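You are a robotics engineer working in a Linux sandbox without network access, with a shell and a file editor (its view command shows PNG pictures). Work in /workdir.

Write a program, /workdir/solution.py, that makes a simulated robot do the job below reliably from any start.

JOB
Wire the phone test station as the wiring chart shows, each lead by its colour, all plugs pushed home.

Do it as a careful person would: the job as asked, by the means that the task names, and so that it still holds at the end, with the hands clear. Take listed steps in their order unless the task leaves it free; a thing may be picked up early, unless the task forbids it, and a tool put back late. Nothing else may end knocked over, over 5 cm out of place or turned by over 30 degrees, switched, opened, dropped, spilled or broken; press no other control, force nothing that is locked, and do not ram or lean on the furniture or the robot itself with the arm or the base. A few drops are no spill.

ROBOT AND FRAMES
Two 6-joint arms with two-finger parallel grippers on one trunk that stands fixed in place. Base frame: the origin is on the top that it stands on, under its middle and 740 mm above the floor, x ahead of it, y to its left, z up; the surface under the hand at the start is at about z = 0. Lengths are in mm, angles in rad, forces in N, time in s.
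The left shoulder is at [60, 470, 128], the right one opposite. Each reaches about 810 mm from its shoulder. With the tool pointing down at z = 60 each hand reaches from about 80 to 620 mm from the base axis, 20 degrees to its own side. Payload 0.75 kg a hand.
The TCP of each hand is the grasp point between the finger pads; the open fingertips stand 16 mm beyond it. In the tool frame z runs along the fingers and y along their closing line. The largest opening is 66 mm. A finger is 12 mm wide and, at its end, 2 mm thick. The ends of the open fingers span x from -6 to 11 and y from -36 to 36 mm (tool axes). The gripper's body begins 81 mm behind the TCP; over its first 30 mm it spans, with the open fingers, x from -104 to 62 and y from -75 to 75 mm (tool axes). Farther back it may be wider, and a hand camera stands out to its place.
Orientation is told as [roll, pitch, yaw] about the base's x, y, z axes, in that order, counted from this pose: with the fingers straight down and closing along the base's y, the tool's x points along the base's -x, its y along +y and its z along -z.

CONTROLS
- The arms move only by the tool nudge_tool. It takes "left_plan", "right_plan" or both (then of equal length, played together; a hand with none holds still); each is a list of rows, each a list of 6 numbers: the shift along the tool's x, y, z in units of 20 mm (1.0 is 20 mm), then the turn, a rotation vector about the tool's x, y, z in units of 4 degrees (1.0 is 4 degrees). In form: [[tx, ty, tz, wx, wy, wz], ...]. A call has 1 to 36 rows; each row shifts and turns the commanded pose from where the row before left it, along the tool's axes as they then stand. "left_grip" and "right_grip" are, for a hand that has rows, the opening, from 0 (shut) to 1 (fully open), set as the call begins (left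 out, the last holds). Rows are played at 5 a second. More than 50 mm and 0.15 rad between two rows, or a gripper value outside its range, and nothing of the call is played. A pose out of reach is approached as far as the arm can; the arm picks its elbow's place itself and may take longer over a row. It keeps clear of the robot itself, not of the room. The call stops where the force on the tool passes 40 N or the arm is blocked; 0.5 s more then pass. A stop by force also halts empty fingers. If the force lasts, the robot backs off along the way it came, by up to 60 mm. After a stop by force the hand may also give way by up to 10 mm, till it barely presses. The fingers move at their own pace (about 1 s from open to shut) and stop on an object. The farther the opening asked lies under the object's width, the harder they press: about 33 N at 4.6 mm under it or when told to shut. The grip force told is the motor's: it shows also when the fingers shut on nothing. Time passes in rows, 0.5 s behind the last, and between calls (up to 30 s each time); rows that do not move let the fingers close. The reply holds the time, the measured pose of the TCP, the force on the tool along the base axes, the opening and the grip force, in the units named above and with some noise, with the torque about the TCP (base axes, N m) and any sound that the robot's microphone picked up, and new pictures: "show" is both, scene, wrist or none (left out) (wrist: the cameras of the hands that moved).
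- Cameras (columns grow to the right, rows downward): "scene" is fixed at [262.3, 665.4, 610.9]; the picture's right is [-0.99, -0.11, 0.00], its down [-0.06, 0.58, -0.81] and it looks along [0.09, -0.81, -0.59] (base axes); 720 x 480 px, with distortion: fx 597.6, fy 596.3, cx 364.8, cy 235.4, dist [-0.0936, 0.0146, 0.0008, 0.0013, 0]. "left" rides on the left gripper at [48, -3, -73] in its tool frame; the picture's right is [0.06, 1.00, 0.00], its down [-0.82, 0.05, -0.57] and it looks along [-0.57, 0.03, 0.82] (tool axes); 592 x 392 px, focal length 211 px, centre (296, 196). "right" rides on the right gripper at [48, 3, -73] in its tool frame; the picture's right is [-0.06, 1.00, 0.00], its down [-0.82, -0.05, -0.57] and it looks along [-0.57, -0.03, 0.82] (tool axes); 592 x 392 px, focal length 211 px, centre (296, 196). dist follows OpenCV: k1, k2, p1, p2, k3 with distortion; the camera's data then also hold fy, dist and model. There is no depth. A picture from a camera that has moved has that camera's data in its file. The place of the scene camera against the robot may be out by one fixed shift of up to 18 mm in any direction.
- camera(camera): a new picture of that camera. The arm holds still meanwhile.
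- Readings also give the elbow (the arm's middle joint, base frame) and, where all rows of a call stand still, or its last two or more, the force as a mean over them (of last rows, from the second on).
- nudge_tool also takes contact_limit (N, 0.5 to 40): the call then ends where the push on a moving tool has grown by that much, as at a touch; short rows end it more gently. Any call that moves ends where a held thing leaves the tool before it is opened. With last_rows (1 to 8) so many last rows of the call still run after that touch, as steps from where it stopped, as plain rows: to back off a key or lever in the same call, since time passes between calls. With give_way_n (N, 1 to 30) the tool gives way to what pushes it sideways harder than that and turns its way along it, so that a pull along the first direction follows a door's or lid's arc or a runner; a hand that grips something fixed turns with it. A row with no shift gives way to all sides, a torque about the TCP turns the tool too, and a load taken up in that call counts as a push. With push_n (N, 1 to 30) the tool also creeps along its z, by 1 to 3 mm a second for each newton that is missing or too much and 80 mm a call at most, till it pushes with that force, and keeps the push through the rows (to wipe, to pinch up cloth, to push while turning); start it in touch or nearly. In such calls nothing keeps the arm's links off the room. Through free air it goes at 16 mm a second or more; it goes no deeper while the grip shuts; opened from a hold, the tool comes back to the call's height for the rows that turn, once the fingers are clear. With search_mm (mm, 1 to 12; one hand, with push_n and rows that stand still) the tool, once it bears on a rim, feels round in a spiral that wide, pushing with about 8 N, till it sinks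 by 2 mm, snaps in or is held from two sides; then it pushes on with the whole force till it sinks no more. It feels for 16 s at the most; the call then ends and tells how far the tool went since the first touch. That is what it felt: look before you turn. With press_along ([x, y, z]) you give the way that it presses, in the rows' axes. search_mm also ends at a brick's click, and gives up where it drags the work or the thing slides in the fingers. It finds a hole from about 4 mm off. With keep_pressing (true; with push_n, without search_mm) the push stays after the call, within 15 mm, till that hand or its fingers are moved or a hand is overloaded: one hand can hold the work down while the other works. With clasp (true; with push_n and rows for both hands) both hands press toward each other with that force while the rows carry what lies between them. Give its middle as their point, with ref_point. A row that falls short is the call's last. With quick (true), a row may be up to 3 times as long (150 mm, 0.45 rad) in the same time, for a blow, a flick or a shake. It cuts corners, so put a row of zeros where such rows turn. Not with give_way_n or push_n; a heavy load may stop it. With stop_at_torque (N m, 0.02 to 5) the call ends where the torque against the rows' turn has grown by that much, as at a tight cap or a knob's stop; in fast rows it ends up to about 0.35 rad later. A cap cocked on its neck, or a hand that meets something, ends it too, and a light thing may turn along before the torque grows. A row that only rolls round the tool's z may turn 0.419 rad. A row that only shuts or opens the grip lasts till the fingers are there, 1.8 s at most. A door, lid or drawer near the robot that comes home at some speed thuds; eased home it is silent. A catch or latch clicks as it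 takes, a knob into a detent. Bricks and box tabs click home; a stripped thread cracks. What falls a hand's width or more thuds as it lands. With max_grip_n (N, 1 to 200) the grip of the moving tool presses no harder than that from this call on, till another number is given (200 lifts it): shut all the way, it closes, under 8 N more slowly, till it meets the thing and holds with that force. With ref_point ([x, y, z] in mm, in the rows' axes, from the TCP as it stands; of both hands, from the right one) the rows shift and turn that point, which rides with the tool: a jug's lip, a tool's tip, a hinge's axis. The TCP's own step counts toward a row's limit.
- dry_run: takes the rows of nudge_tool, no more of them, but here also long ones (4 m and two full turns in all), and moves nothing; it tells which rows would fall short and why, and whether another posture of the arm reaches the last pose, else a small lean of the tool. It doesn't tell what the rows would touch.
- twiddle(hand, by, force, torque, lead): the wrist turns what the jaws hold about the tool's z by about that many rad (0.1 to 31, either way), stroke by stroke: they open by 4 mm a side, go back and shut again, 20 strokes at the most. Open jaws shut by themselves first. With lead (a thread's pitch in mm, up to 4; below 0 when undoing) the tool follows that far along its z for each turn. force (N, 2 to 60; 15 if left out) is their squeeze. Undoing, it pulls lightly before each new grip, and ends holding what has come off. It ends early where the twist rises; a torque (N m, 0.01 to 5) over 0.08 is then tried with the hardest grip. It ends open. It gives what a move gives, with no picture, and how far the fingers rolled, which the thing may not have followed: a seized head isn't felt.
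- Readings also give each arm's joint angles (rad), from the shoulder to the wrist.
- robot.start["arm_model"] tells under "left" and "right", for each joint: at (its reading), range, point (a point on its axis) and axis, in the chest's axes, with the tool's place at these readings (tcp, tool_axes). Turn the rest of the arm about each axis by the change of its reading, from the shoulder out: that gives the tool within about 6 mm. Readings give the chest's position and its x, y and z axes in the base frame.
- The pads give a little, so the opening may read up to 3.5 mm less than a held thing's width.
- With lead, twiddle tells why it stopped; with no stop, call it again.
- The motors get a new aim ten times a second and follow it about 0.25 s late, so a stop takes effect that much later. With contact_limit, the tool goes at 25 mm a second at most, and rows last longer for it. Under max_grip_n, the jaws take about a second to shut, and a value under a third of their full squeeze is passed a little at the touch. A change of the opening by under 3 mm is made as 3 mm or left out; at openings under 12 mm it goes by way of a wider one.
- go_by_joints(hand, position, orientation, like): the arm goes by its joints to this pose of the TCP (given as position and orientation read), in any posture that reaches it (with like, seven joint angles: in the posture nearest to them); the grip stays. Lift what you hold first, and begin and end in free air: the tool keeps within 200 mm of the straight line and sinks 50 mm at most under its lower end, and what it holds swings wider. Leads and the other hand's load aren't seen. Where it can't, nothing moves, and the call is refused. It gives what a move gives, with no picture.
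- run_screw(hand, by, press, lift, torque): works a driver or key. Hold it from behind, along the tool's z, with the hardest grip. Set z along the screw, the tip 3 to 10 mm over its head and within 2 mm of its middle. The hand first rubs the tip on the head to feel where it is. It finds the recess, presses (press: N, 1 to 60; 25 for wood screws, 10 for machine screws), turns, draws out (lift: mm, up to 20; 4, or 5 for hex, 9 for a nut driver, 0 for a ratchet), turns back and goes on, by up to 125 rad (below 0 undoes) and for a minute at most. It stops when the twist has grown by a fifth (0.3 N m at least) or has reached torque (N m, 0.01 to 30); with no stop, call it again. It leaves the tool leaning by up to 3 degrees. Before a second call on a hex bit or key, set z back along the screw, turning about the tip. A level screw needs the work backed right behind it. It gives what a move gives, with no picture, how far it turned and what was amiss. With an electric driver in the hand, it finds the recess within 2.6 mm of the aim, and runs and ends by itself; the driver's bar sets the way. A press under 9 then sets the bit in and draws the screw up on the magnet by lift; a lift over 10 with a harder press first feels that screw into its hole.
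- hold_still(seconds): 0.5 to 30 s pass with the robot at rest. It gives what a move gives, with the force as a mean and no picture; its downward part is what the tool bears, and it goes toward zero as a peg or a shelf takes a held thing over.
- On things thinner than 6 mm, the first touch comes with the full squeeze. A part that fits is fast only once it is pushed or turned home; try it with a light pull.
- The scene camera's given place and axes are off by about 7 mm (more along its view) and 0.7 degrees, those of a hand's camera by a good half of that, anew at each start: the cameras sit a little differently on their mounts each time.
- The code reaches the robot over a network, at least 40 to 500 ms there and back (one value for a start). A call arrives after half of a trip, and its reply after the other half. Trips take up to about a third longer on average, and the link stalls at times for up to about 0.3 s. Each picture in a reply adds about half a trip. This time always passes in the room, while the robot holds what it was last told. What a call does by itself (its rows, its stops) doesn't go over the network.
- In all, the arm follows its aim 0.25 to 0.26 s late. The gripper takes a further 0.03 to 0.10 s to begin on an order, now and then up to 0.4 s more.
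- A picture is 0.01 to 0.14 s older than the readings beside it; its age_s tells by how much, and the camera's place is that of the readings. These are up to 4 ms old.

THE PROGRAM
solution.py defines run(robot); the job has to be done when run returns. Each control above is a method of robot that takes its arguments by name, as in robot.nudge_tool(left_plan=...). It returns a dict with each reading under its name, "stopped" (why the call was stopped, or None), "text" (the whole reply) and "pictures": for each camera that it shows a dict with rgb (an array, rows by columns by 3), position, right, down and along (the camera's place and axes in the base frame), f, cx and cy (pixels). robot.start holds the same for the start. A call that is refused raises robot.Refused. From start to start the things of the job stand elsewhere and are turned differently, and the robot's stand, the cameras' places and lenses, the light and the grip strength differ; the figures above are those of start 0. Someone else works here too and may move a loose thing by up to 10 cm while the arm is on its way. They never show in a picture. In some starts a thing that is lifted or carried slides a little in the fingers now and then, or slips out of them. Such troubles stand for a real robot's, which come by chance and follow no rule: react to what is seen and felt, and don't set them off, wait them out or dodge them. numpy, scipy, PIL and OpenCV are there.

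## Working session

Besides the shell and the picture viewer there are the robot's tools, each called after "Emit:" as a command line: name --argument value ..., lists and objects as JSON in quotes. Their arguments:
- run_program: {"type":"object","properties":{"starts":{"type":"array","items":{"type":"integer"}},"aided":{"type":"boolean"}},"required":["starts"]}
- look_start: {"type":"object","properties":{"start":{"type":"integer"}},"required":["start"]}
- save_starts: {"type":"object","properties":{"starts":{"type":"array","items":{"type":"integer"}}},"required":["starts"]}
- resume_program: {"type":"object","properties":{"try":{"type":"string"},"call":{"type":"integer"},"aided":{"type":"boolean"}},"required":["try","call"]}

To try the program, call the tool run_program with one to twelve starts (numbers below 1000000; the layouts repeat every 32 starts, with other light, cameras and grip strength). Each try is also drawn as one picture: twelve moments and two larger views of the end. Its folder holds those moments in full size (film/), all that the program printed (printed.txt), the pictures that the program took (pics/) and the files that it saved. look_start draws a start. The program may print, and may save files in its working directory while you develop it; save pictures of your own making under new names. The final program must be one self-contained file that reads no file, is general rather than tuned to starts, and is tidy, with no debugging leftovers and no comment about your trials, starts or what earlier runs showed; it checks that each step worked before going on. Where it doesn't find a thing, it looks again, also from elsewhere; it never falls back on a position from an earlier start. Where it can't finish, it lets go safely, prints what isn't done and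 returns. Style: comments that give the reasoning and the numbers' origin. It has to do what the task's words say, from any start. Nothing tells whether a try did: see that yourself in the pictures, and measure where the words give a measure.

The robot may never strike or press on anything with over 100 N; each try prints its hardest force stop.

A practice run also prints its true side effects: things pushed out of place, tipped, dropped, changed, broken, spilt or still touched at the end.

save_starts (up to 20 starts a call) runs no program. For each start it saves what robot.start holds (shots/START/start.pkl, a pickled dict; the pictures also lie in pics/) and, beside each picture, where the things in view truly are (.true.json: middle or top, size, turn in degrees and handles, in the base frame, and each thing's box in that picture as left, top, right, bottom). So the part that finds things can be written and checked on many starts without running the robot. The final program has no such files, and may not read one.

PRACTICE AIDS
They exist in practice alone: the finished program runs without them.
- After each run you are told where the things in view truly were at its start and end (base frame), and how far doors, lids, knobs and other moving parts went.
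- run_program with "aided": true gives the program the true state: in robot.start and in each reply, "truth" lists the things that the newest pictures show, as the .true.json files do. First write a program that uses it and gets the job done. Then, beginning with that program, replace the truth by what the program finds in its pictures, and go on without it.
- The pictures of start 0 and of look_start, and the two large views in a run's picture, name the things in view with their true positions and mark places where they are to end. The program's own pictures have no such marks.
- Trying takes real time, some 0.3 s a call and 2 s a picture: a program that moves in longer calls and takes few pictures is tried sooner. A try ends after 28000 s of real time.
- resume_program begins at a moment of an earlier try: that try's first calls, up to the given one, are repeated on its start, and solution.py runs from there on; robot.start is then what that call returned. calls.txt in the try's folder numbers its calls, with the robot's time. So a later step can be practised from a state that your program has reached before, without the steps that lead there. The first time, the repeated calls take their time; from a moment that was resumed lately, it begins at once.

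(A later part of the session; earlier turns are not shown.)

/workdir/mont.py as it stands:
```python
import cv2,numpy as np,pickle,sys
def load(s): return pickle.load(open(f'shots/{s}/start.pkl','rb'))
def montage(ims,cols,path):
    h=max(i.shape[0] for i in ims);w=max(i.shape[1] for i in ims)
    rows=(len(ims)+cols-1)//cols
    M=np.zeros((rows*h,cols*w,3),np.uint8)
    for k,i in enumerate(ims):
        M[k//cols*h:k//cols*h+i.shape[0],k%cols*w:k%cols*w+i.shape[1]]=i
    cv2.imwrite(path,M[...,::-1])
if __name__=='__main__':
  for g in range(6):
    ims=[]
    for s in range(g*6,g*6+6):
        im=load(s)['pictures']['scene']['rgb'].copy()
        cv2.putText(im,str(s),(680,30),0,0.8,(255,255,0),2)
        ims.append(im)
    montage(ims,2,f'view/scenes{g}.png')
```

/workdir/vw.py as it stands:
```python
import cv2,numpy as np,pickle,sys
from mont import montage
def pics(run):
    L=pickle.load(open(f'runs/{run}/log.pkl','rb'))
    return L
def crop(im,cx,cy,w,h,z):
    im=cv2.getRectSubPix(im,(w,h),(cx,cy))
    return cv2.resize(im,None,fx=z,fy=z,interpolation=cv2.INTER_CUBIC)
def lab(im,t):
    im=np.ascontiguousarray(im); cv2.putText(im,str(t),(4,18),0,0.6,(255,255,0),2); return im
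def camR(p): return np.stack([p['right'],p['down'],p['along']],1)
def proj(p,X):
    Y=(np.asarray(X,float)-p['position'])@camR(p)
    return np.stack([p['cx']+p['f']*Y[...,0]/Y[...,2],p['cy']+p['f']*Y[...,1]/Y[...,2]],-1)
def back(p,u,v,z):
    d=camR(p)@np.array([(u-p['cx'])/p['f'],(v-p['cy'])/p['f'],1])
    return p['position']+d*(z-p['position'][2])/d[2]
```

View /workdir/view/a.png

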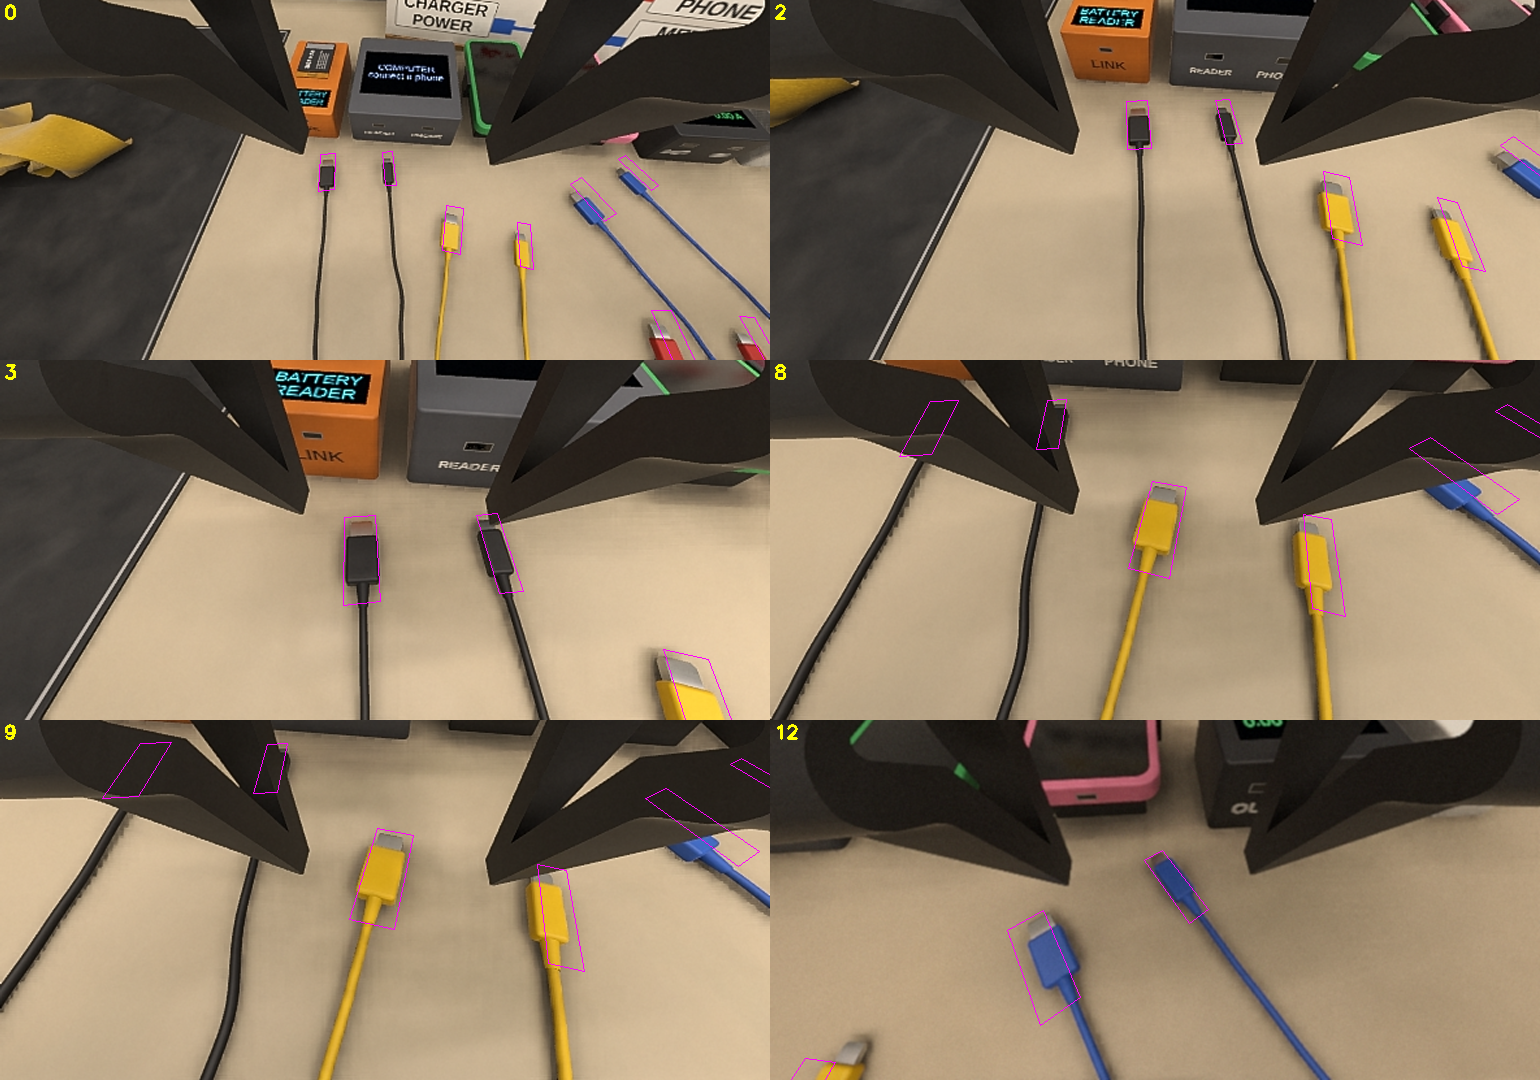

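```bash
cd /workdir; cat > camerr.py <<'E'
from vw import *
import json
from scipy.optimize import least_squares
from scipy.spatial.transform import Rotation as Rot
for s in list(range(0,36))+[64,65,66,67]:
  d=pickle.load(open(f'shots/{s}/start.pkl','rb'));o=f'{s:2d}'
  for h in ['left','right']:
    p=d['pictures'][h]
    X=[];U=[]
    for t in json.load(open(f'shots/{s}/pics/000_{h}.true.json'))['things']:
        if 'plug' in t['name'] and 'box' in t:
            b=t['box']
            if b[0]>0 and b[1]>0 and b[2]<591 and b[3]<150: X.append(t['centre']);U.append([(b[0]+b[2])/2,(b[1]+b[3])/2])
    X=np.array(X);U=np.array(U)
    if len(X)<4: o+='  |  few'+' '*42;continue
    def f(v):
        q=dict(p);R=Rot.from_rotvec(v[:3]).as_matrix()
        for k in ['right','down','along']: q[k]=R@p[k]
        q['position']=p['position']+v[3:]
        return np.r_[(proj(q,X)-U).ravel(),v[3:]/10,v[:3]/.1]
    r=least_squares(f,np.zeros(6))
    o+='  | n%d rot %5.1f %5.1f %5.1f  t %5.1f %5.1f %5.1f rms %.1f'%(len(X),*np.degrees(r.x[:3]),*r.x[3:],np.sqrt((r.fun[:-6]**2).mean()))
  print(o)
E
python3 camerr.py
```

```text
 0  | n4 rot  -1.0  -1.2   1.0  t   0.2   0.9  -1.1 rms 0.2  | n4 rot   1.2   1.1   1.4  t  -1.3  -1.4   6.0 rms 0.1
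 1  |  few                                            |  few                                          
 2  | n6 rot   0.1  -0.2   0.0  t   0.3   2.4   2.2 rms 0.4  | n8 rot   5.3   3.9   3.6  t  -3.5  -5.8  11.2 rms 0.3
 3  | n6 rot   0.8   0.8  -0.4  t  -1.8   7.9   5.7 rms 0.2  |  few                                          
 4  | n6 rot  -0.6   2.5  -0.2  t  -1.3   3.0  11.3 rms 0.2  |  few                                          
 5  | n4 rot  -1.9  -0.5  -0.9  t  -1.2  -1.8   2.4 rms 0.2  | n6 rot  -1.9  -0.0  -2.4  t   2.1   2.9  -1.6 rms 0.3
 6  |  few                                            | n6 rot  -2.8  -2.4   2.4  t   4.5  -1.8  -5.1 rms 0.4
 7  | n4 rot  -2.4   1.8   0.7  t  -1.5   3.7   7.7 rms 0.5  |  few                                          
 8  | n6 rot  -2.2   2.5   0.2  t  -2.6   2.8   7.2 rms 0.3  | n6 rot  -3.1  -1.2   2.4  t   0.6   5.6  -4.8 rms 0.4
 9  | n5 rot   1.5   0.7   0.3  t  -0.8  -0.3   1.4 rms 0.2  |  few                                          
10  | n4 rot   1.8  -0.8   0.1  t  -0.4   5.7   7.5 rms 0.2  | n6 rot   1.8  -1.1  -1.9  t  -3.0   9.2   1.7 rms 0.4
11  | n6 rot  -0.4   2.5   3.2  t   3.0   4.7   6.7 rms 0.4  |  few                                          
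12  | n6 rot  -2.0   2.8   1.6  t   1.1   5.0   9.7 rms 0.4  | n7 rot   0.3   1.0  -0.6  t   0.1   2.9   0.9 rms 0.3
13  |  few                                            |  few                                          
14  | n5 rot  -1.0   2.0  -2.1  t  -2.4   3.5  -0.4 rms 0.2  | n5 rot  -0.9  -0.5  -1.5  t   2.0  -1.4  -0.9 rms 0.4
15  |  few                                            |  few                                          
16  |  few                                            |  few                                          
17  | n7 rot  -0.1  -1.7   0.4  t   1.3   2.7  -2.6 rms 0.4  | n7 rot   1.1  -0.6  -2.8  t   0.2  -0.5   0.4 rms 0.4
18  | n4 rot   3.4  -1.9   0.3  t   4.8  -3.5 -11.1 rms 0.1  | n7 rot  -0.4   0.9   0.2  t  -1.8  -2.1   0.8 rms 0.3
19  | n8 rot  -1.8   1.5  -0.1  t   0.9   4.6  -1.1 rms 0.3  |  few                                          
20  |  few                                            | n8 rot  -0.3   1.9   0.9  t  -6.5  -3.7   8.6 rms 0.4
21  | n7 rot   0.7  -0.6   1.1  t   4.8  -1.7   1.3 rms 0.3  | n7 rot   0.9   3.0  -0.8  t  -1.5  -2.1   8.4 rms 0.4
22  |  few                                            |  few                                          
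23  |  few                                            |  few                                          
24  | n7 rot  -0.6   0.3  -0.1  t   0.5  -3.8  -4.1 rms 0.1  | n8 rot   0.2  -0.9   3.4  t  -4.0   4.9  -3.2 rms 0.3
25  | n5 rot  -0.2   0.9  -2.1  t   1.5   5.3   2.1 rms 0.5  |  few                                          
26  | n6 rot   0.4  -0.7  -0.8  t  -3.1  -3.3  -2.9 rms 0.2  | n7 rot  -1.6   1.6   0.9  t   2.0  -5.1   6.2 rms 0.3
27  |  few                                            |  few                                          
28  | n4 rot   0.2  -4.0   2.0  t   2.7  -6.2  -3.8 rms 0.3  | n4 rot  -2.2  -0.9   1.7  t   1.3  -2.7   1.2 rms 0.4
29  |  few                                            | n7 rot  -0.2  -1.1  -0.6  t   1.3   3.7   2.0 rms 0.3
30  | n6 rot  -0.1   0.5  -1.9  t  -0.0   2.9   6.1 rms 0.3  | n6 rot  -0.6   1.6   2.6  t  -0.1  -4.2  -0.7 rms 0.3
31  | n6 rot   2.5   0.1   1.4  t   4.4   2.9  -8.0 rms 0.4  | n6 rot   3.8   0.9  -1.5  t  -1.4   2.5   7.3 rms 0.3
32  | n6 rot  -0.8  -1.4   1.3  t   1.3  -3.5  -5.1 rms 0.4  | n7 rot   1.0   0.8   1.8  t   1.5  -2.5   2.0 rms 0.3
33  |  few                                            | n6 rot  -1.2  -0.9   5.4  t   0.1  -5.0  -0.4 rms 0.4
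34  |  few                                            | n6 rot   4.7   2.7   3.1  t  -3.6  -8.2   4.4 rms 0.3
35  |  few                                            |  few                                          
64  |  few                                            | n6 rot   1.1   1.6   1.3  t   0.2  -5.5  -1.3 rms 0.4
65  | n6 rot  -0.3   1.6   2.8  t   1.9   1.6  -0.8 rms 0.5  |  few                                          
66  | n6 rot  -0.3  -0.7   0.6  t   0.0   0.1   1.4 rms 0.2  | n8 rot   5.1   3.3   3.2  t  -3.1 -11.0  10.6 rms 0.4
67  | n4 rot   0.2   1.9  -0.8  t  -0.5   8.7   5.0 rms 0.2  |  few                                          
```

```bash
cd /workdir; cat > xlib.py <<'E'
import numpy as np, pickle, time, os
from scipy.spatial.transform import Rotation as Rot
np.set_printoptions(suppress=True,precision=2,linewidth=200)
R0=np.diag([-1.,1,-1])
def rpy(r,p,y): return Rot.from_euler('xyz',[r,p,y]).as_matrix()@R0
def deg(r,p,y): return rpy(*np.radians([r,p,y]))
class X:
    def __init__(s,robot):
        s.r=robot; s.last=robot.start; s.log=[('start',{},robot.start)]
        s.cmd={h:s.pose(h) for h in ['left','right']}
    def pose(s,h):
        return np.array(s.last[h+'_position'],float), rpy(*s.last[h+'_orientation'])
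    def call(s,name,**k):
        t=time.time()
        o=getattr(s.r,name)(**k)
        if 'left_position' in o: s.last=o
        s.log.append((name,k,o)); s.dt=time.time()-t
        return o
    def path(s,h,way,step=25,astep=0.1):
        p0,Rc=s.cmd[h]; out=[]
        for p,R in way:
            w=Rot.from_matrix(Rc.T@R).as_rotvec(); d=np.array(p)-p0
            n=int(max(1,np.ceil(np.linalg.norm(d)/step),np.ceil(np.linalg.norm(w)/astep)))
            for i in range(n):
                out.append(list(Rc.T@d/n/20)+list(np.degrees(w/n)/4))
                Rc=Rc@Rot.from_rotvec(w/n).as_matrix()
            p0=np.array(p,float)
        s.cmd[h]=(p0,Rc)
        return [[float(v) for v in r] for r in out]
    def via(s,h,way,step=25,**k):
        if 'grip' in k: k[h+'_grip']=k.pop('grip')
        o=s.call('nudge_tool',**{h+'_plan':s.path(h,way,step)},**k)
        s.rep(h)
        if o['stopped']: s.cmd[h]=s.pose(h)
        return o
    def go(s,h,p,R=None,**k): return s.via(h,[(p,s.cmd[h][1] if R is None else R)],**k)
    def rel(s,h,d,**k): return s.go(h,s.cmd[h][0]+d,**k)
    def rep(s,h):
        o=s.last; p,R=s.pose(h); pc,Rc=s.cmd[h]
        print(len(s.log)-1,'t%.1f'%o['t'],h[0],pc.round(1),'->',p,'err',p-pc,np.degrees(Rot.from_matrix(R@Rc.T).as_rotvec()).round(1),'F',o[h+'_contact_force'],'w',o[h+'_gripper_width'],o[h+'_grip_force'],o['stopped'] or '','(%.1fs)'%s.dt)
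    def save(s): pickle.dump(s.log,open('log.pkl','wb'))
E
cat > solution.py <<'E'
import sys,os
sys.path.insert(0,'/workdir')
from xlib import *
def run(robot):
    x=X(robot)
    try:
        R=deg(0,-30,-9); h='left'
        x.go('right',[250,-300,200],deg(0,0,0))
        x.go(h,[380,140,60],deg(0,-30,0),show='wrist')
        for ax in range(3):
            e=np.eye(3)[ax]
            for d in [1,1,1,1,1,-1,-1,-1,-1,-1,-1]: x.rel(h,e*d)
            print()
        p,Rr=x.cmd[h]
        for k in range(3):
          q=p+np.random.uniform(-3,3,3)
          x.via(h,[(q+a*np.array([1,1,1]),Rr) for a in [4,-3.5,3,-2.5,2,-1.5,1,-.5,0]])
        x.go(h,[330,68,50],R,grip=0.5,show='wrist')
        x.go(h,[330,68,25],R,show='wrist')
        o=x.go(h,[330,68,5],R,contact_limit=5,show='both',step=5); print(o['text'][-600:])
        x.rel(h,[0,0,0],grip=0,show='both')
        x.rel(h,[0,0,35],show='both')
        x.go(h,[380,140,45],deg(0,-30,0),show='wrist')
        x.go(h,[400,143,42],deg(0,-30,0),show='both')
        print([t for t in x.last['truth'] if 'yellow p' in t['name']])
    finally: x.save()
E
```

```text
(no output)
```

Emit:
run_program --starts '[0]' --aided true

```text
start 0: the program ran to its end; ended at 54 s after 45 calls; force stops 0; side effects: none; picture: runs/005_start0/film.png
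truly, at the start (base frame, mm): yellow test lead middle [218.0, 50.0, 2.0]; wide yellow plug middle [338.0, 67.0, 5.0], turned -99.0 degrees; narrow yellow plug middle [327.0, -2.0, 4.0], turned -99.0 degrees; black test lead middle [280.0, 153.0, 2.0]; wide black plug middle [391.0, 204.0, 5.0], turned -82.0 degrees; narrow black plug middle [399.0, 134.0, 4.0], turned -82.0 degrees; red test lead middle [145.0, -144.0, 3.0]; wide red plug middle [260.0, -106.0, 5.0], turned -88.0 degrees; narrow red plug middle [261.0, -176.0, 5.0], turned -88.0 degrees; blue test lead middle [291.0, -171.0, 2.0]; wide blue plug middle [375.0, -82.0, 5.0], turned -60.0 degrees; narrow blue plug middle [408.0, -144.0, 4.0], turned -60.0 degrees; wiring chart middle [644.0, -98.0, 162.0], turned -98.0 degrees
truly, at the end (base frame, mm): yellow test lead middle [218.0, 50.0, 2.0]; wide yellow plug middle [339.0, 64.0, 5.0], turned -99.0 degrees; narrow yellow plug middle [327.0, -2.0, 4.0], turned -99.0 degrees; black test lead middle [280.0, 153.0, 2.0]; wide black plug middle [391.0, 204.0, 5.0], turned -82.0 degrees; narrow black plug middle [399.0, 134.0, 4.0], turned -82.0 degrees; red test lead middle [145.0, -144.0, 3.0]; wide red plug middle [260.0, -106.0, 5.0], turned -88.0 degrees; narrow red plug middle [261.0, -176.0, 5.0], turned -88.0 degrees; blue test lead middle [291.0, -171.0, 2.0]; narrow blue plug middle [408.0, -144.0, 4.0], turned -60.0 degrees; wiring chart middle [644.0, -98.0, 162.0], turned -98.0 degrees
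.   0.2] F [0.2, 1.0, 0.0] w 66.1 0.0  (0.6s)
35 t36.2 l [379. 139.  59.] -> [380.4 140.   61.6] err [1.4 1.  2.6] [-0.2 -0.1  0.2] F [-0.2, 0.3, 0.2] w 66.1 0.1  (0.4s)

36 t38.8 l [379.4 136.1  57.5] -> [378.2 137.7  57.9] err [-1.2   1.6   0.36] [-0.   0.   0.2] F [-0.9, 0.4, 0.5] w 66.1 0.1  (1.0s)
37 t41.3 l [379.8 141.9  60.8] -> [379.1 141.1  57.6] err [-0.71 -0.85 -3.23] [ 0.2  0.1 -0. ] F [0.3, -0.5, -0.4] w 66.1 0.0  (1.0s)
38 t43.8 l [377.9 139.2  60.6] -> [377.1 140.4  57.7] err [-0.82  1.21 -2.86] [0.3 0.2 0.2] F [-0.1, 0.3, -1.6] w 66.1 0.2  (1.2s)
39 t45.4 l [330.  68.  50.] -> [331.9  71.2  52.2] err [1.9 3.2 2.2] [0.1 0.1 0.6] F [-0.8, 2.4, 0.5] w 32.9 0.0  (0.9s)
40 t46.4 l [330.  68.  25.] -> [333.8  66.7  32.4] err [ 3.8 -1.3  7.4] [-0.5 -0.1  0.4] F [-0.4, 0.1, 1.1] w 32.9 0.1  (0.7s)
41 t48.1 l [330.  68.   5.] -> [334.6  65.2  25.7] err [ 4.6 -2.8 20.7] [-0.5 -0.6  0.3] F [0.9, 0.8, 2.0] w 32.9 0.1 stopped in row 4 (left hand): the force on the tool changed by as much as was asked; the commanded pose now lies on the row's line, as far along as the tool got (2.0s)
, 199.5]
right_orientation: [0.008, -0.002, -0.003]
right_contact_force: [0.4, -0.1, 0.6]
right_moment: [0.01, -0.02, -0.01]
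right_gripper_width: 66.1
right_grip_force: 0.1
right_joint angles: [0.731, -0.349, 0.0, 2.023, 0.003, 1.463, 0.733]
right_elbow: [25.0, -500.9, 430.0]
left joints allow a turn about the tool's z of: [4.538, -1.571]
chest position: [-0.0, 0.2, 128.0]
chest axes: [[1.0, 0.0, 0.0], [0.0, 1.0, 0.0], [0.0, 0.0, 1.0]]
stopped in row 4 (left hand): the force on the tool changed by as much as was asked; the commanded pose now lies on the row's line, as far along as the tool got
42 t49.7 l [334.6  65.2  25.7] -> [334.9  64.8  25.9] err [ 0.3 -0.4  0.2] [-0.2  0.   0. ] F [-0.5, -0.5, 0.6] w 0.0 25.9  (1.6s)
43 t51.1 l [334.6  65.2  60.7] -> [333.   68.6  51.1] err [-1.6  3.4 -9.6] [0.7 0.5 0.4] F [-0.4, 0.0, -1.3] w 0.0 25.8  (1.2s)
44 t52.9 l [380. 140.  45.] -> [377.9 137.1  40.7] err [-2.1 -2.9 -4.3] [ 0.1  1.  -0.2] F [0.5, -1.6, -0.7] w 0.0 25.5  (1.0s)
45 t54.0 l [400. 143.  42.] -> [395.9 143.6  43.6] err [-4.1  0.6  1.6] [-0.4  0.5  0.2] F [-1.4, 1.4, -0.8] w 0.0 26.0  (1.1s)
[{'name': 'wide yellow plug', 'centre': [339.0, 64.0, 5.0], 'size': [17.0, 9.0, 43.0], 'yaw': -99.0, 'tilt': 90, 'foot_top_z': [0.0, 9.0]}, {'name': 'narrow yellow plug', 'centre': [327.0, -2.0, 4.0], 'size': [12.0, 8.0, 40.0], 'yaw': -99.0, 'tilt': 90, 'foot_top_z': [0.0, 8.0]}]
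```

```bash
cd /workdir; cat runs/$(ls runs | tail -1)/printed.txt | cut -c1-330 | grep -v '^right_\|^chest\|^left_'
```

```text
1 t2.3 r [ 250. -300.  200.] -> [ 249.  -298.6  200.9] err [-1.   1.4  0.9] [ 0.3 -0.2 -0.1] F [1.0, 1.3, 0.9] w 66.1 0.0  (0.9s)
2 t4.6 l [380. 140.  60.] -> [381.6 139.1  66.1] err [ 1.6 -0.9  6.1] [-0.6  0.1  0.3] F [-0.3, -0.2, 1.9] w 66.1 0.1  (1.2s)
3 t5.7 l [381. 140.  60.] -> [381.6 139.5  64.6] err [ 0.6 -0.5  4.6] [-0.4  0.1  0.1] F [0.2, 0.5, 0.8] w 66.1 0.0  (0.4s)
4 t6.6 l [382. 140.  60.] -> [381.6 139.3  64.1] err [-0.4 -0.7  4.1] [-0.4  0.1  0.1] F [-0.2, 0.3, 0.0] w 66.1 0.0  (0.5s)
5 t7.6 l [383. 140.  60.] -> [381.6 139.5  63.1] err [-1.4 -0.5  3.1] [-0.3  0.1  0.1] F [-1.4, 1.7, 0.3] w 66.1 0.0  (0.4s)
6 t8.6 l [384. 140.  60.] -> [381.6 139.4  62. ] err [-2.4 -0.6  2. ] [-0.2  0.2 -0.1] F [-1.0, 2.2, 0.9] w 66.1 0.0  (0.4s)
7 t9.6 l [385. 140.  60.] -> [382.3 139.7  62.1] err [-2.7 -0.3  2.1] [-0.  -0.  -0.2] F [-1.4, 2.5, 0.3] w 66.1 0.0  (0.4s)
8 t10.5 l [384. 140.  60.] -> [382.5 139.5  62.1] err [-1.5 -0.5  2.1] [-0.  -0.  -0.2] F [-0.5, 0.3, 0.5] w 66.1 0.1  (0.4s)
9 t11.4 l [383. 140.  60.] -> [382.6 139.5  62.1] err [-0.4 -0.5  2.1] [-0.  -0.  -0.1] F [-0.5, 0.4, 0.6] w 66.1 0.0  (0.4s)
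10 t12.4 l [382. 140.  60.] -> [382.7 139.6  62.1] err [ 0.7 -0.4  2.1] [-0.2 -0.  -0.1] F [0.6, 0.1, -0.1] w 66.1 0.0  (0.5s)
11 t13.3 l [381. 140.  60.] -> [383.1 139.5  62.2] err [ 2.1 -0.5  2.2] [-0.2 -0.1  0.1] F [0.7, -0.8, 0.9] w 66.1 0.0  (0.4s)
12 t14.3 l [380. 140.  60.] -> [382.7 139.8  61.8] err [ 2.7 -0.2  1.8] [-0.2 -0.1  0.3] F [1.4, -1.3, 0.8] w 66.1 0.1  (0.4s)
13 t15.2 l [379. 140.  60.] -> [382.  139.8  61.6] err [ 3.  -0.2  1.6] [-0.1 -0.1  0.3] F [0.2, -1.2, 0.4] w 66.1 0.1  (0.4s)

14 t16.2 l [379. 141.  60.] -> [381.6 140.4  60.9] err [ 2.6 -0.6  0.9] [-0.1 -0.1  0.3] F [0.5, -0.7, 0.1] w 66.1 0.1  (0.4s)
15 t17.1 l [379. 142.  60.] -> [380.8 141.9  59.2] err [ 1.8 -0.1 -0.8] [0.1 0.1 0.3] F [0.6, -1.5, -0.6] w 66.1 0.1  (0.4s)
16 t18.1 l [379. 143.  60.] -> [380.  142.5  58.3] err [ 1.  -0.5 -1.7] [0.2 0.2 0.2] F [1.0, -2.1, -0.4] w 66.1 0.0  (0.5s)
17 t19.1 l [379. 144.  60.] -> [379.8 142.5  57.6] err [ 0.8 -1.5 -2.4] [0.1 0.2 0.1] F [0.9, -2.1, -0.4] w 66.1 0.1  (0.4s)
18 t20.0 l [379. 145.  60.] -> [379.  143.3  56.8] err [ 0.  -1.7 -3.2] [ 0.2  0.3 -0.1] F [0.7, -1.8, -0.8] w 66.1 0.0  (0.4s)
19 t21.0 l [379. 144.  60.] -> [379.  143.4  56.8] err [ 0.  -0.6 -3.2] [ 0.2  0.3 -0.1] F [1.1, -0.5, -1.1] w 66.1 0.0  (0.4s)
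20 t21.9 l [379. 143.  60.] -> [378.9 143.5  56.9] err [-0.1  0.5 -3.1] [ 0.2  0.3 -0.1] F [0.5, -1.0, -0.3] w 66.1 0.0  (0.4s)
21 t22.9 l [379. 142.  60.] -> [378.9 143.8  56.9] err [-0.1  1.8 -3.1] [0.3 0.3 0. ] F [0.8, 0.0, -0.3] w 66.1 0.0  (0.4s)
22 t23.8 l [379. 141.  60.] -> [378.8 144.1  56.6] err [-0.2  3.1 -3.4] [0.4 0.3 0.1] F [-0.1, 1.0, -0.1] w 66.1 0.1  (0.5s)
23 t24.8 l [379. 140.  60.] -> [379.  144.2  57.1] err [ 0.   4.2 -2.9] [0.4 0.2 0.1] F [-0.7, 1.3, 0.0] w 66.1 0.0  (0.4s)
24 t25.7 l [379. 139.  60.] -> [379.4 143.5  58. ] err [ 0.4  4.5 -2. ] [0.4 0.2 0.1] F [-0.9, 2.6, -0.3] w 66.1 0.1  (0.4s)

25 t26.7 l [379. 139.  61.] -> [379.5 143.   59.2] err [ 0.5  4.  -1.8] [0.3 0.1 0.2] F [-0.9, 0.7, 0.1] w 66.1 0.2  (0.4s)
26 t27.6 l [379. 139.  62.] -> [379.3 143.   59.4] err [ 0.3  4.  -2.6] [0.3 0.2 0.4] F [0.4, 0.7, -1.1] w 66.1 0.2  (0.4s)
27 t28.6 l [379. 139.  63.] -> [379.1 143.5  59.4] err [ 0.1  4.5 -3.6] [0.4 0.3 0.4] F [-0.6, 1.4, -0.8] w 66.1 0.2  (0.4s)
28 t29.6 l [379. 139.  64.] -> [379.2 142.9  60.1] err [ 0.2  3.9 -3.9] [0.4 0.3 0.5] F [-0.9, 0.2, -0.5] w 66.1 0.1  (0.6s)
29 t30.5 l [379. 139.  65.] -> [379.1 143.1  60.2] err [ 0.1  4.1 -4.8] [0.4 0.3 0.6] F [0.6, 0.6, -1.8] w 66.1 0.0  (0.4s)
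30 t31.4 l [379. 139.  64.] -> [379.2 142.9  60.4] err [ 0.2  3.9 -3.6] [0.4 0.3 0.6] F [-0.5, 0.5, -0.9] w 66.1 0.1  (0.4s)
31 t32.4 l [379. 139.  63.] -> [379.2 142.5  60.6] err [ 0.2  3.5 -2.4] [0.3 0.3 0.6] F [0.0, 0.5, -0.7] w 66.1 0.0  (0.4s)
32 t33.3 l [379. 139.  62.] -> [379.3 141.7  61.1] err [ 0.3  2.7 -0.9] [0.2 0.2 0.4] F [-0.1, -0.2, -0.6] w 66.1 0.2  (0.4s)
33 t34.3 l [379. 139.  61.] -> [379.8 141.   61.1] err [0.8 2.  0.1] [0.1 0.1 0.3] F [-0.3, 1.5, 0.3] w 66.1 0.0  (0.4s)
34 t35.2 l [379. 139.  60.] -> [380.1 140.5  61.3] err [1.1 1.5 1.3] [ 0.  -0.   0.2] F [0.2, 1.0, 0.0] w 66.1 0.0  (0.6s)
35 t36.2 l [379. 139.  59.] -> [380.4 140.   61.6] err [1.4 1.  2.6] [-0.2 -0.1  0.2] F [-0.2, 0.3, 0.2] w 66.1 0.1  (0.4s)

36 t38.8 l [379.4 136.1  57.5] -> [378.2 137.7  57.9] err [-1.2   1.6   0.36] [-0.   0.   0.2] F [-0.9, 0.4, 0.5] w 66.1 0.1  (1.0s)
37 t41.3 l [379.8 141.9  60.8] -> [379.1 141.1  57.6] err [-0.71 -0.85 -3.23] [ 0.2  0.1 -0. ] F [0.3, -0.5, -0.4] w 66.1 0.0  (1.0s)
38 t43.8 l [377.9 139.2  60.6] -> [377.1 140.4  57.7] err [-0.82  1.21 -2.86] [0.3 0.2 0.2] F [-0.1, 0.3, -1.6] w 66.1 0.2  (1.2s)
39 t45.4 l [330.  68.  50.] -> [331.9  71.2  52.2] err [1.9 3.2 2.2] [0.1 0.1 0.6] F [-0.8, 2.4, 0.5] w 32.9 0.0  (0.9s)
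40 t46.4 l [330.  68.  25.] -> [333.8  66.7  32.4] err [ 3.8 -1.3  7.4] [-0.5 -0.1  0.4] F [-0.4, 0.1, 1.1] w 32.9 0.1  (0.7s)
41 t48.1 l [330.  68.   5.] -> [334.6  65.2  25.7] err [ 4.6 -2.8 20.7] [-0.5 -0.6  0.3] F [0.9, 0.8, 2.0] w 32.9 0.1 stopped in row 4 (left hand): the force on the tool changed by as much as was asked; the commanded pose now lies on the row's line, as far along as the tool got (2.0s)
, 199.5]
left joints allow a turn about the tool's z of: [4.538, -1.571]
stopped in row 4 (left hand): the force on the tool changed by as much as was asked; the commanded pose now lies on the row's line, as far along as the tool got
42 t49.7 l [334.6  65.2  25.7] -> [334.9  64.8  25.9] err [ 0.3 -0.4  0.2] [-0.2  0.   0. ] F [-0.5, -0.5, 0.6] w 0.0 25.9  (1.6s)
43 t51.1 l [334.6  65.2  60.7] -> [333.   68.6  51.1] err [-1.6  3.4 -9.6] [0.7 0.5 0.4] F [-0.4, 0.0, -1.3] w 0.0 25.8  (1.2s)
44 t52.9 l [380. 140.  45.] -> [377.9 137.1  40.7] err [-2.1 -2.9 -4.3] [ 0.1  1.  -0.2] F [0.5, -1.6, -0.7] w 0.0 25.5  (1.0s)
45 t54.0 l [400. 143.  42.] -> [395.9 143.6  43.6] err [-4.1  0.6  1.6] [-0.4  0.5  0.2] F [-1.4, 1.4, -0.8] w 0.0 26.0  (1.1s)
[{'name': 'wide yellow plug', 'centre': [339.0, 64.0, 5.0], 'size': [17.0, 9.0, 43.0], 'yaw': -99.0, 'tilt': 90, 'foot_top_z': [0.0, 9.0]}, {'name': 'narrow yellow plug', 'centre': [327.0, -2.0, 4.0], 'size': [12.0, 8.0, 40.0], 'yaw': -99.0, 'tilt': 90, 'foot_top_z': [0.0, 8.0]}]
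```

```bash
cd /workdir; cat > kin.py <<'E'
import numpy as np
from scipy.spatial.transform import Rotation as Rot
from xlib import rpy
np.set_printoptions(suppress=True,precision=3,linewidth=200)
J6=[0,1,3,4,5,6]
def rv(w): return Rot.from_rotvec(w).as_matrix()
class Kin:
    def __init__(s,start,h):
        m=start['arm_model'][h]; c=np.array([0,0,128.])
        s.q0=np.array(m['at'])[J6]; s.pt=np.array(m['point'])[J6]+c; s.ax=np.array(m['axis'])[J6]
        s.ax/=np.linalg.norm(s.ax,axis=1)[:,None]
        s.p0=np.array(m['tcp'])+c; s.R0=Rot.from_matrix(np.array(m['tool_axes']).T).as_matrix()
    def fk(s,q):
        R=np.eye(3);t=np.zeros(3);A=[];P=[]
        for i in range(6):
            A.append(R@s.ax[i]);P.append(R@s.pt[i]+t)
            Ri=rv(s.ax[i]*(q[i]-s.q0[i])); t=t+R@(s.pt[i]-Ri@s.pt[i]); R=R@Ri
        p=R@s.p0+t;A=np.array(A)
        return p,R@s.R0,np.vstack([np.cross(A,p-np.array(P)).T,A.T])
    def ik(s,p,R,q):
        q=np.array(q,float)
        for i in range(30):
            p1,R1,J=s.fk(q); e=np.r_[p-p1,Rot.from_matrix(R@R1.T).as_rotvec()]
            d=np.linalg.solve(J,e); q+=d*min(1,0.3/(abs(d).max()+1e-12))
            if abs(d).max()<1e-7:break
        return q
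def replay(L,h):
    """commanded pose after each call"""
    o=L[0][2];p=np.array(o[h+'_position'],float);R=rpy(*o[h+'_orientation']);out=[(p,R)]
    for n,k,o in L[1:]:
        for r in k.get(h+'_plan',[]):
            p=p+R@np.array(r[:3])*20;R=R@rv(np.radians(4)*np.array(r[3:]))
        if o.get('stopped') and h+'_plan' in k: p=np.array(o[h+'_position'],float);R=rpy(*o[h+'_orientation'])
        out.append((p,R))
    return out
if __name__=='__main__':
    import pickle
    for run in ['004_start0','005_start0']:
        L=pickle.load(open(f'runs/{run}/log.pkl','rb'));h='left';K=Kin(L[0][2],h);C=replay(L,h)
        for i,(n,k,o) in enumerate(L):
            if h+'_plan' not in k: continue
            q=np.array(o[h+'_joint angles'])[J6];p=np.array(o[h+'_position']);R=rpy(*o[h+'_orientation'])
            qm=K.ik(p,R,q);qc=K.ik(*C[i],q);_,_,J=K.fk(qm)
            J[:3]/=1000
            tau=-J.T@np.r_[o[h+'_contact_force'],o[h+'_moment']]
            print(i,'fk',((qm-q)*1000).round(1),'e',((qc-qm)*1000).round(1),'tau',tau.round(2))
E
python3 kin.py
```

```text
2 fk [ 0.8 -0.7 -1.4  0.9  2.1 -0.8] e [ -3.4 -12.9  12.2  -5.4  -9.8  -4.7] tau [-0.21  0.39  0.89 -0.11  0.4  -0.05]
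3 fk [-0.2  0.  -0.9 -1.   0.   0.7] e [-1.1  7.6 -5.9 -9.6 -4.7 -4.3] tau [-0.23 -0.57 -1.   -0.11 -0.5   0.01]
4 fk [-0.6 -0.6 -0.   0.9 -0.3 -1.4] e [-11.3  22.4 -19.  -17.  -16.8  20.4] tau [-1.37  4.98 -2.09 -0.35 -3.22  0.61]
5 fk [-0.6 -1.5  3.1 -0.2 -0.9  0.1] e [-22.2  15.8 -15.  -22.1 -58.4 -19.5] tau [-1.95  5.03 -4.79 -0.83 -6.57 -1.22]
6 fk [-0.3  0.2 -1.2  0.5  1.3 -0.1] e [0. 0. 0. 0. 0. 0.] tau [-0.4  -0.02  0.76 -0.19  0.69 -0.03]
7 fk [ 0.4 -5.2 10.1  0.1 -5.   1. ] e [ 72.8  19.8 -10.1  -1.5 -19.5  63.5] tau [-0.51 -0.35 -0.31 -0.2  -0.23  0.01]
8 fk [-0.7 -0.9  1.8  0.3 -1.8 -0.9] e [  84.5  134.  -258.7    2.7  104.1   69.4] tau [0.07 0.29 1.08 0.01 0.72 0.  ]
9 fk [ 1.6 -0.1 -0.4  0.1  0.5 -0.5] e [  85.   149.8 -251.9    4.3   97.3   64.6] tau [-0.2   0.13  0.37 -0.02  0.21  0.06]
10 fk [ 0.7  1.2 -0.5 -1.   1.4  1.1] e [  67.5  135.9 -241.7   20.7  100.    -7.6] tau [-0.12 -0.22  0.63  0.03  0.48  0.  ]
11 fk [-0.   0.4 -0.4 -1.6  0.1  0.3] e [ 110.3  113.5 -149.7    6.6   29.7   85.5] tau [ 0.08 -0.22  0.45  0.03  0.43 -0.03]
2 fk [ 1.   1.1 -1.5  0.2  1.6  1.4] e [  4.3   8.9  10.8 -15.6  -8.3  12.4] tau [-0.14  0.84  0.57  0.09  0.03 -0.  ]
3 fk [ 0.6  0.   0.3  0.4  0.9 -1.4] e [  2.7   8.5   5.5 -12.1  -5.   10.5] tau [ 0.21  0.33  0.13  0.11 -0.08  0.03]
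4 fk [ 0.8 -0.6  0.2 -0.3  0.1 -0.1] e [  0.3   8.7   3.2 -10.5  -4.4   6.5] tau [ 0.03 -0.07 -0.17 -0.03 -0.1   0.01]
5 fk [ 0.8 -0.9  1.4 -2.2 -1.3  0.7] e [-1.8  8.4 -0.4 -7.8 -3.3  2.9] tau [ 0.1   0.01 -0.62 -0.12 -0.37 -0.03]
6 fk [ 0.4 -1.3  0.9 -0.7 -2.3 -0.3] e [-3.4  7.4 -2.3 -8.5 -2.6  5.1] tau [ 0.38  0.24 -0.53  0.   -0.46  0.  ]
7 fk [ 0.7 -0.3  0.5 -1.3 -1.   2.3] e [-5.7  7.9 -4.4 -1.1 -4.2 -0.1] tau [ 0.35 -0.11 -0.92 -0.09 -0.58  0.01]
8 fk [ 0.2  0.   1.  -0.9 -0.1  1.5] e [-3.3  6.1 -1.4 -2.4 -2.8  3.4] tau [-0.05  0.23  0.01 -0.05 -0.04 -0.04]
9 fk [0.2 0.4 0.4 0.1 0.6 0.2] e [-1.1  4.2  1.6 -3.2 -3.2  5.4] tau [-0.09  0.18 -0.07 -0.01 -0.09  0.05]
10 fk [-0.7 -0.6  1.   0.5 -2.3 -0.8] e [ 1.9  3.6  2.5 -4.3 -0.   7.2] tau [ 0.22 -0.05  0.04  0.08 -0.01  0.02]
11 fk [-0.3  0.6 -0.5 -0.6 -0.8 -1. ] e [ 3.5  0.9  6.4 -2.  -1.3  3.1] tau [-0.01  0.47  0.62  0.12  0.18 -0.01]
12 fk [ 0.1  0.6 -1.2  1.7 -0.4 -1.8] e [ 5.3 -0.6  7.5 -3.2 -1.3  3.6] tau [ 0.04  0.51  0.9   0.19  0.34 -0.01]
13 fk [ 0.1  0.7 -0.7  0.5  2.   1.1] e [ 5.4 -2.3  9.4 -2.8 -3.4  3.5] tau [-0.35  0.22  0.46  0.01  0.25  0.03]
14 fk [ 0.1  0.  -0.8  0.7 -0.6  1.7] e [ 4.  -3.8  9.1 -1.5 -2.5  0.6] tau [-0.06  0.11  0.32  0.04  0.16 -0.  ]
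15 fk [-0.5  0.3 -0.6  0.9  0.7 -1.2] e [ 3.1 -6.4  7.5 -2.3 -3.6  1.3] tau [-0.27 -0.2   0.32 -0.03  0.28  0.  ]
16 fk [-0.1 -0.1 -0.3  1.6  1.8 -1.9] e [ 1.3 -8.3  7.7 -3.6 -4.5  1.7] tau [-0.32 -0.06  0.62  0.03  0.4  -0.  ]
17 fk [-0.5 -0.5 -0.9  1.6 -0.8 -2. ] e [  0.3 -10.2   7.9  -3.2  -0.6   1.6] tau [-0.36 -0.05  0.62  0.03  0.4  -0.  ]
18 fk [-0.4  0.6  0.1  2.4  0.2 -4.7] e [ -1.2 -11.5   7.6  -4.5  -1.4   4. ] tau [-0.32 -0.25  0.37 -0.05  0.33 -0.02]
19 fk [-0.5  0.4  0.4  2.3  0.  -4.7] e [ 0.3 -9.   3.6 -3.9  0.5  4.3] tau [ 0.16 -0.42  0.01  0.05  0.14  0.03]
20 fk [-0.5 -0.2 -1.1  2.3  0.1 -4.7] e [ 1.7 -6.2 -0.4 -3.3  2.2  4.6] tau [-0.19 -0.07  0.27  0.01  0.22  0.03]
21 fk [ 0.2  0.2 -1.3  0.1  0.6 -1.6] e [ 2.5 -4.3 -3.8 -0.5  1.5  1.7] tau [ 0.22 -0.06  0.1   0.09  0.08  0.01]
22 fk [ 0.5  0.8  0.9 -1.   0.  -0.2] e [ 3.5 -2.6 -7.7  1.2  1.8  0.6] tau [ 0.26 -0.1  -0.32 -0.01 -0.17  0.01]
23 fk [ 0.2 -0.4  1.1 -1.6 -3.1  0.4] e [  5.2   0.8 -11.5   2.4   3.7   0.2] tau [ 0.17 -0.1  -0.49 -0.03 -0.27  0.02]
24 fk [ 0.3  0.2 -0.3  0.7  0.2 -2.7] e [  6.5   2.5 -10.6   0.7   2.2   3.5] tau [ 0.52 -0.35 -1.02 -0.04 -0.56  0.03]
25 fk [-0.5 -0.9  1.3 -0.2 -0.8 -0.7] e [ 5.3  1.8 -9.4  3.3  1.6 -0.9] tau [-0.12  0.01 -0.3  -0.04 -0.12  0.03]
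26 fk [-0.4 -0.7  0.4  0.1 -0.6 -1.1] e [ 5.2 -0.2 -8.7  1.6  0.7 -2.9] tau [ 0.28 -0.53 -0.46  0.03 -0.12  0.07]
27 fk [-0.8 -1.   0.2  0.8 -2.  -3.6] e [ 5.6 -1.6 -9.6  0.7  0.5 -2.9] tau [ 0.21 -0.43 -0.72 -0.06 -0.27  0.02]
28 fk [ 0.1 -0.3  0.3  0.2  1.  -1.4] e [ 4.7 -4.1 -6.9  0.9 -1.1 -5.4] tau [-0.2  -0.23 -0.34 -0.15 -0.06 -0.04]
29 fk [ 0.  -1.1  1.1  0.2 -1.1  0.3] e [ 4.8 -5.  -8.9  2.6  1.4 -9.5] tau [ 0.38 -0.8  -0.58 -0.03 -0.1  -0.  ]
30 fk [ 0.1 -0.8  1.9 -0.2 -0.3 -0.4] e [ 4.7 -3.5 -6.5  0.4 -1.8 -6.4] tau [ 0.02 -0.51 -0.56 -0.13 -0.18  0.  ]
31 fk [ 0.4  0.3  1.   0.5  1.6 -1. ] e [ 4.5 -1.9 -4.4 -2.  -4.1 -3.4] tau [ 0.17 -0.33 -0.34 -0.03 -0.11 -0.01]
32 fk [-1.1 -0.7  1.2  0.1 -0.9 -1.6] e [ 3.9  0.8 -3.5 -2.3 -3.  -0.4] tau [-0.09 -0.29 -0.17 -0.09  0.01 -0.01]
33 fk [-1.   0.6  0.  -2.2  0.8  0.1] e [ 3.8  1.3 -1.1 -1.7 -3.1  0.3] tau [ 0.39  0.06 -0.36 -0.   -0.28 -0.02]
34 fk [-1.   0.3  0.5 -2.3 -0.7 -0.1] e [ 3.8  3.4 -0.4 -1.3 -2.   2.9] tau [ 0.42 -0.06 -0.25  0.05 -0.22 -0.02]
35 fk [-1.1 -0.2  0.8 -0.2 -0.9 -0.1] e [ 3.9  5.7  0.4 -1.1 -1.1  2.3] tau [ 0.04  0.01 -0.11 -0.03 -0.1   0.01]
36 fk [-0.5  0.  -0.7  0.8 -1.9 -1.7] e [-0.5  5.4 -6.9  0.5 -0.6 -4. ] tau [-0.15  0.17 -0.12 -0.06 -0.11 -0.01]
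37 fk [-0.1 -0.1  1.1 -1.6 -0.5  1.2] e [-3.  -8.2  0.6  3.4  1.4 -6.3] tau [-0.06 -0.15  0.06  0.01  0.09  0.01]
38 fk [ 0.2 -0.1  0.1  0.5  0.3 -0.5] e [-0.4 -4.2 -3.4  0.9 -0.6 -4.1] tau [ 0.07 -0.71 -0.56 -0.13 -0.07 -0.02]
39 fk [ 0.2  0.9  0.3  0.9  0.4 -1.3] e [ 6.   6.4 -1.3 -3.9 -8.4  1.3] tau [ 0.34  0.04 -0.69 -0.05 -0.48 -0.  ]
40 fk [-0.3  0.9  0.  -0.5 -0.4  0.4] e [  6.5   8.3  14.5 -10.9 -11.5  12.7] tau [-0.14  0.47  0.21  0.05 -0.03  0.03]
41 fk [ 1.1  0.9 -0.7 -1.  -0.   0.5] e [0. 0. 0. 0. 0. 0.] tau [ 0.52  0.94  0.49  0.3  -0.11  0.05]
42 fk [-0.1  0.3 -0.4 -0.2 -0.8  1.4] e [ 1.1  0.6 -0.3 -0.9  3.8 -0.8] tau [-0.32  0.28  0.23 -0.01  0.07  0.  ]
43 fk [ 1.1 -0.1 -0.5 -2.7 -1.2  1. ] e [ -0.  -12.7 -12.4   3.5   5.8 -13.1] tau [-0.17 -0.65 -0.47 -0.13 -0.04  0.02]
44 fk [ 0.2  0.4  0.2  0.2  1.3 -0.5] e [ -1.9 -12.6  10.  -23.7  -1.2  18.9] tau [-0.33 -0.19  0.34 -0.03  0.3  -0.  ]
45 fk [ 1.2  0.1  1.2 -1.8  0.6  2.4] e [ -3.   11.5  -8.6 -16.5  -2.2   4.7] tau [ 0.02 -0.54 -0.93 -0.17 -0.35 -0.  ]
```

```bash
cd /workdir; python3 -c "
from vw import *
L=pics('004_start0')
print(L[7][2]['text'][-500:])
L=pics('005_start0')
ims=[]
for i in [2,41,42,45]:
    p=L[i][2]['pictures']; p=p.get('left',p.get('right'))
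    ims.append(lab(cv2.resize(p['rgb'][::-1,::-1],None,fx=1.3,fy=1.3,interpolation=cv2.INTER_CUBIC),i))
p=L[41][2]['pictures']['scene']
from vw import proj
u=proj(p,[335,65,25]);ims.append(crop(p['rgb'],u[0],u[1]-20,190,125,4))
p=L[45][2]['pictures']['scene']
u=proj(p,[400,143,45]);ims.append(crop(p['rgb'],u[0],u[1]-20,190,125,4))
montage(ims,2,'view/a.png')
"
```

```text
ht_position: [248.6, -299.2, 199.9]
right_orientation: [0.006, -0.004, -0.002]
right_contact_force: [0.2, 0.6, 0.6]
right_moment: [-0.02, 0.0, 0.01]
right_gripper_width: 66.1
right_grip_force: 0.1
right_joint angles: [0.733, -0.346, 0.0, 2.018, 0.003, 1.461, 0.735]
right_elbow: [26.0, -499.9, 430.9]
left joints allow a turn about the tool's z of: [4.014, -2.094]
chest position: [-0.0, 0.2, 128.0]
chest axes: [[1.0, 0.0, 0.0], [0.0, 1.0, 0.0], [0.0, 0.0, 1.0]]
stops so far: 1, the hardest at 40 N
```

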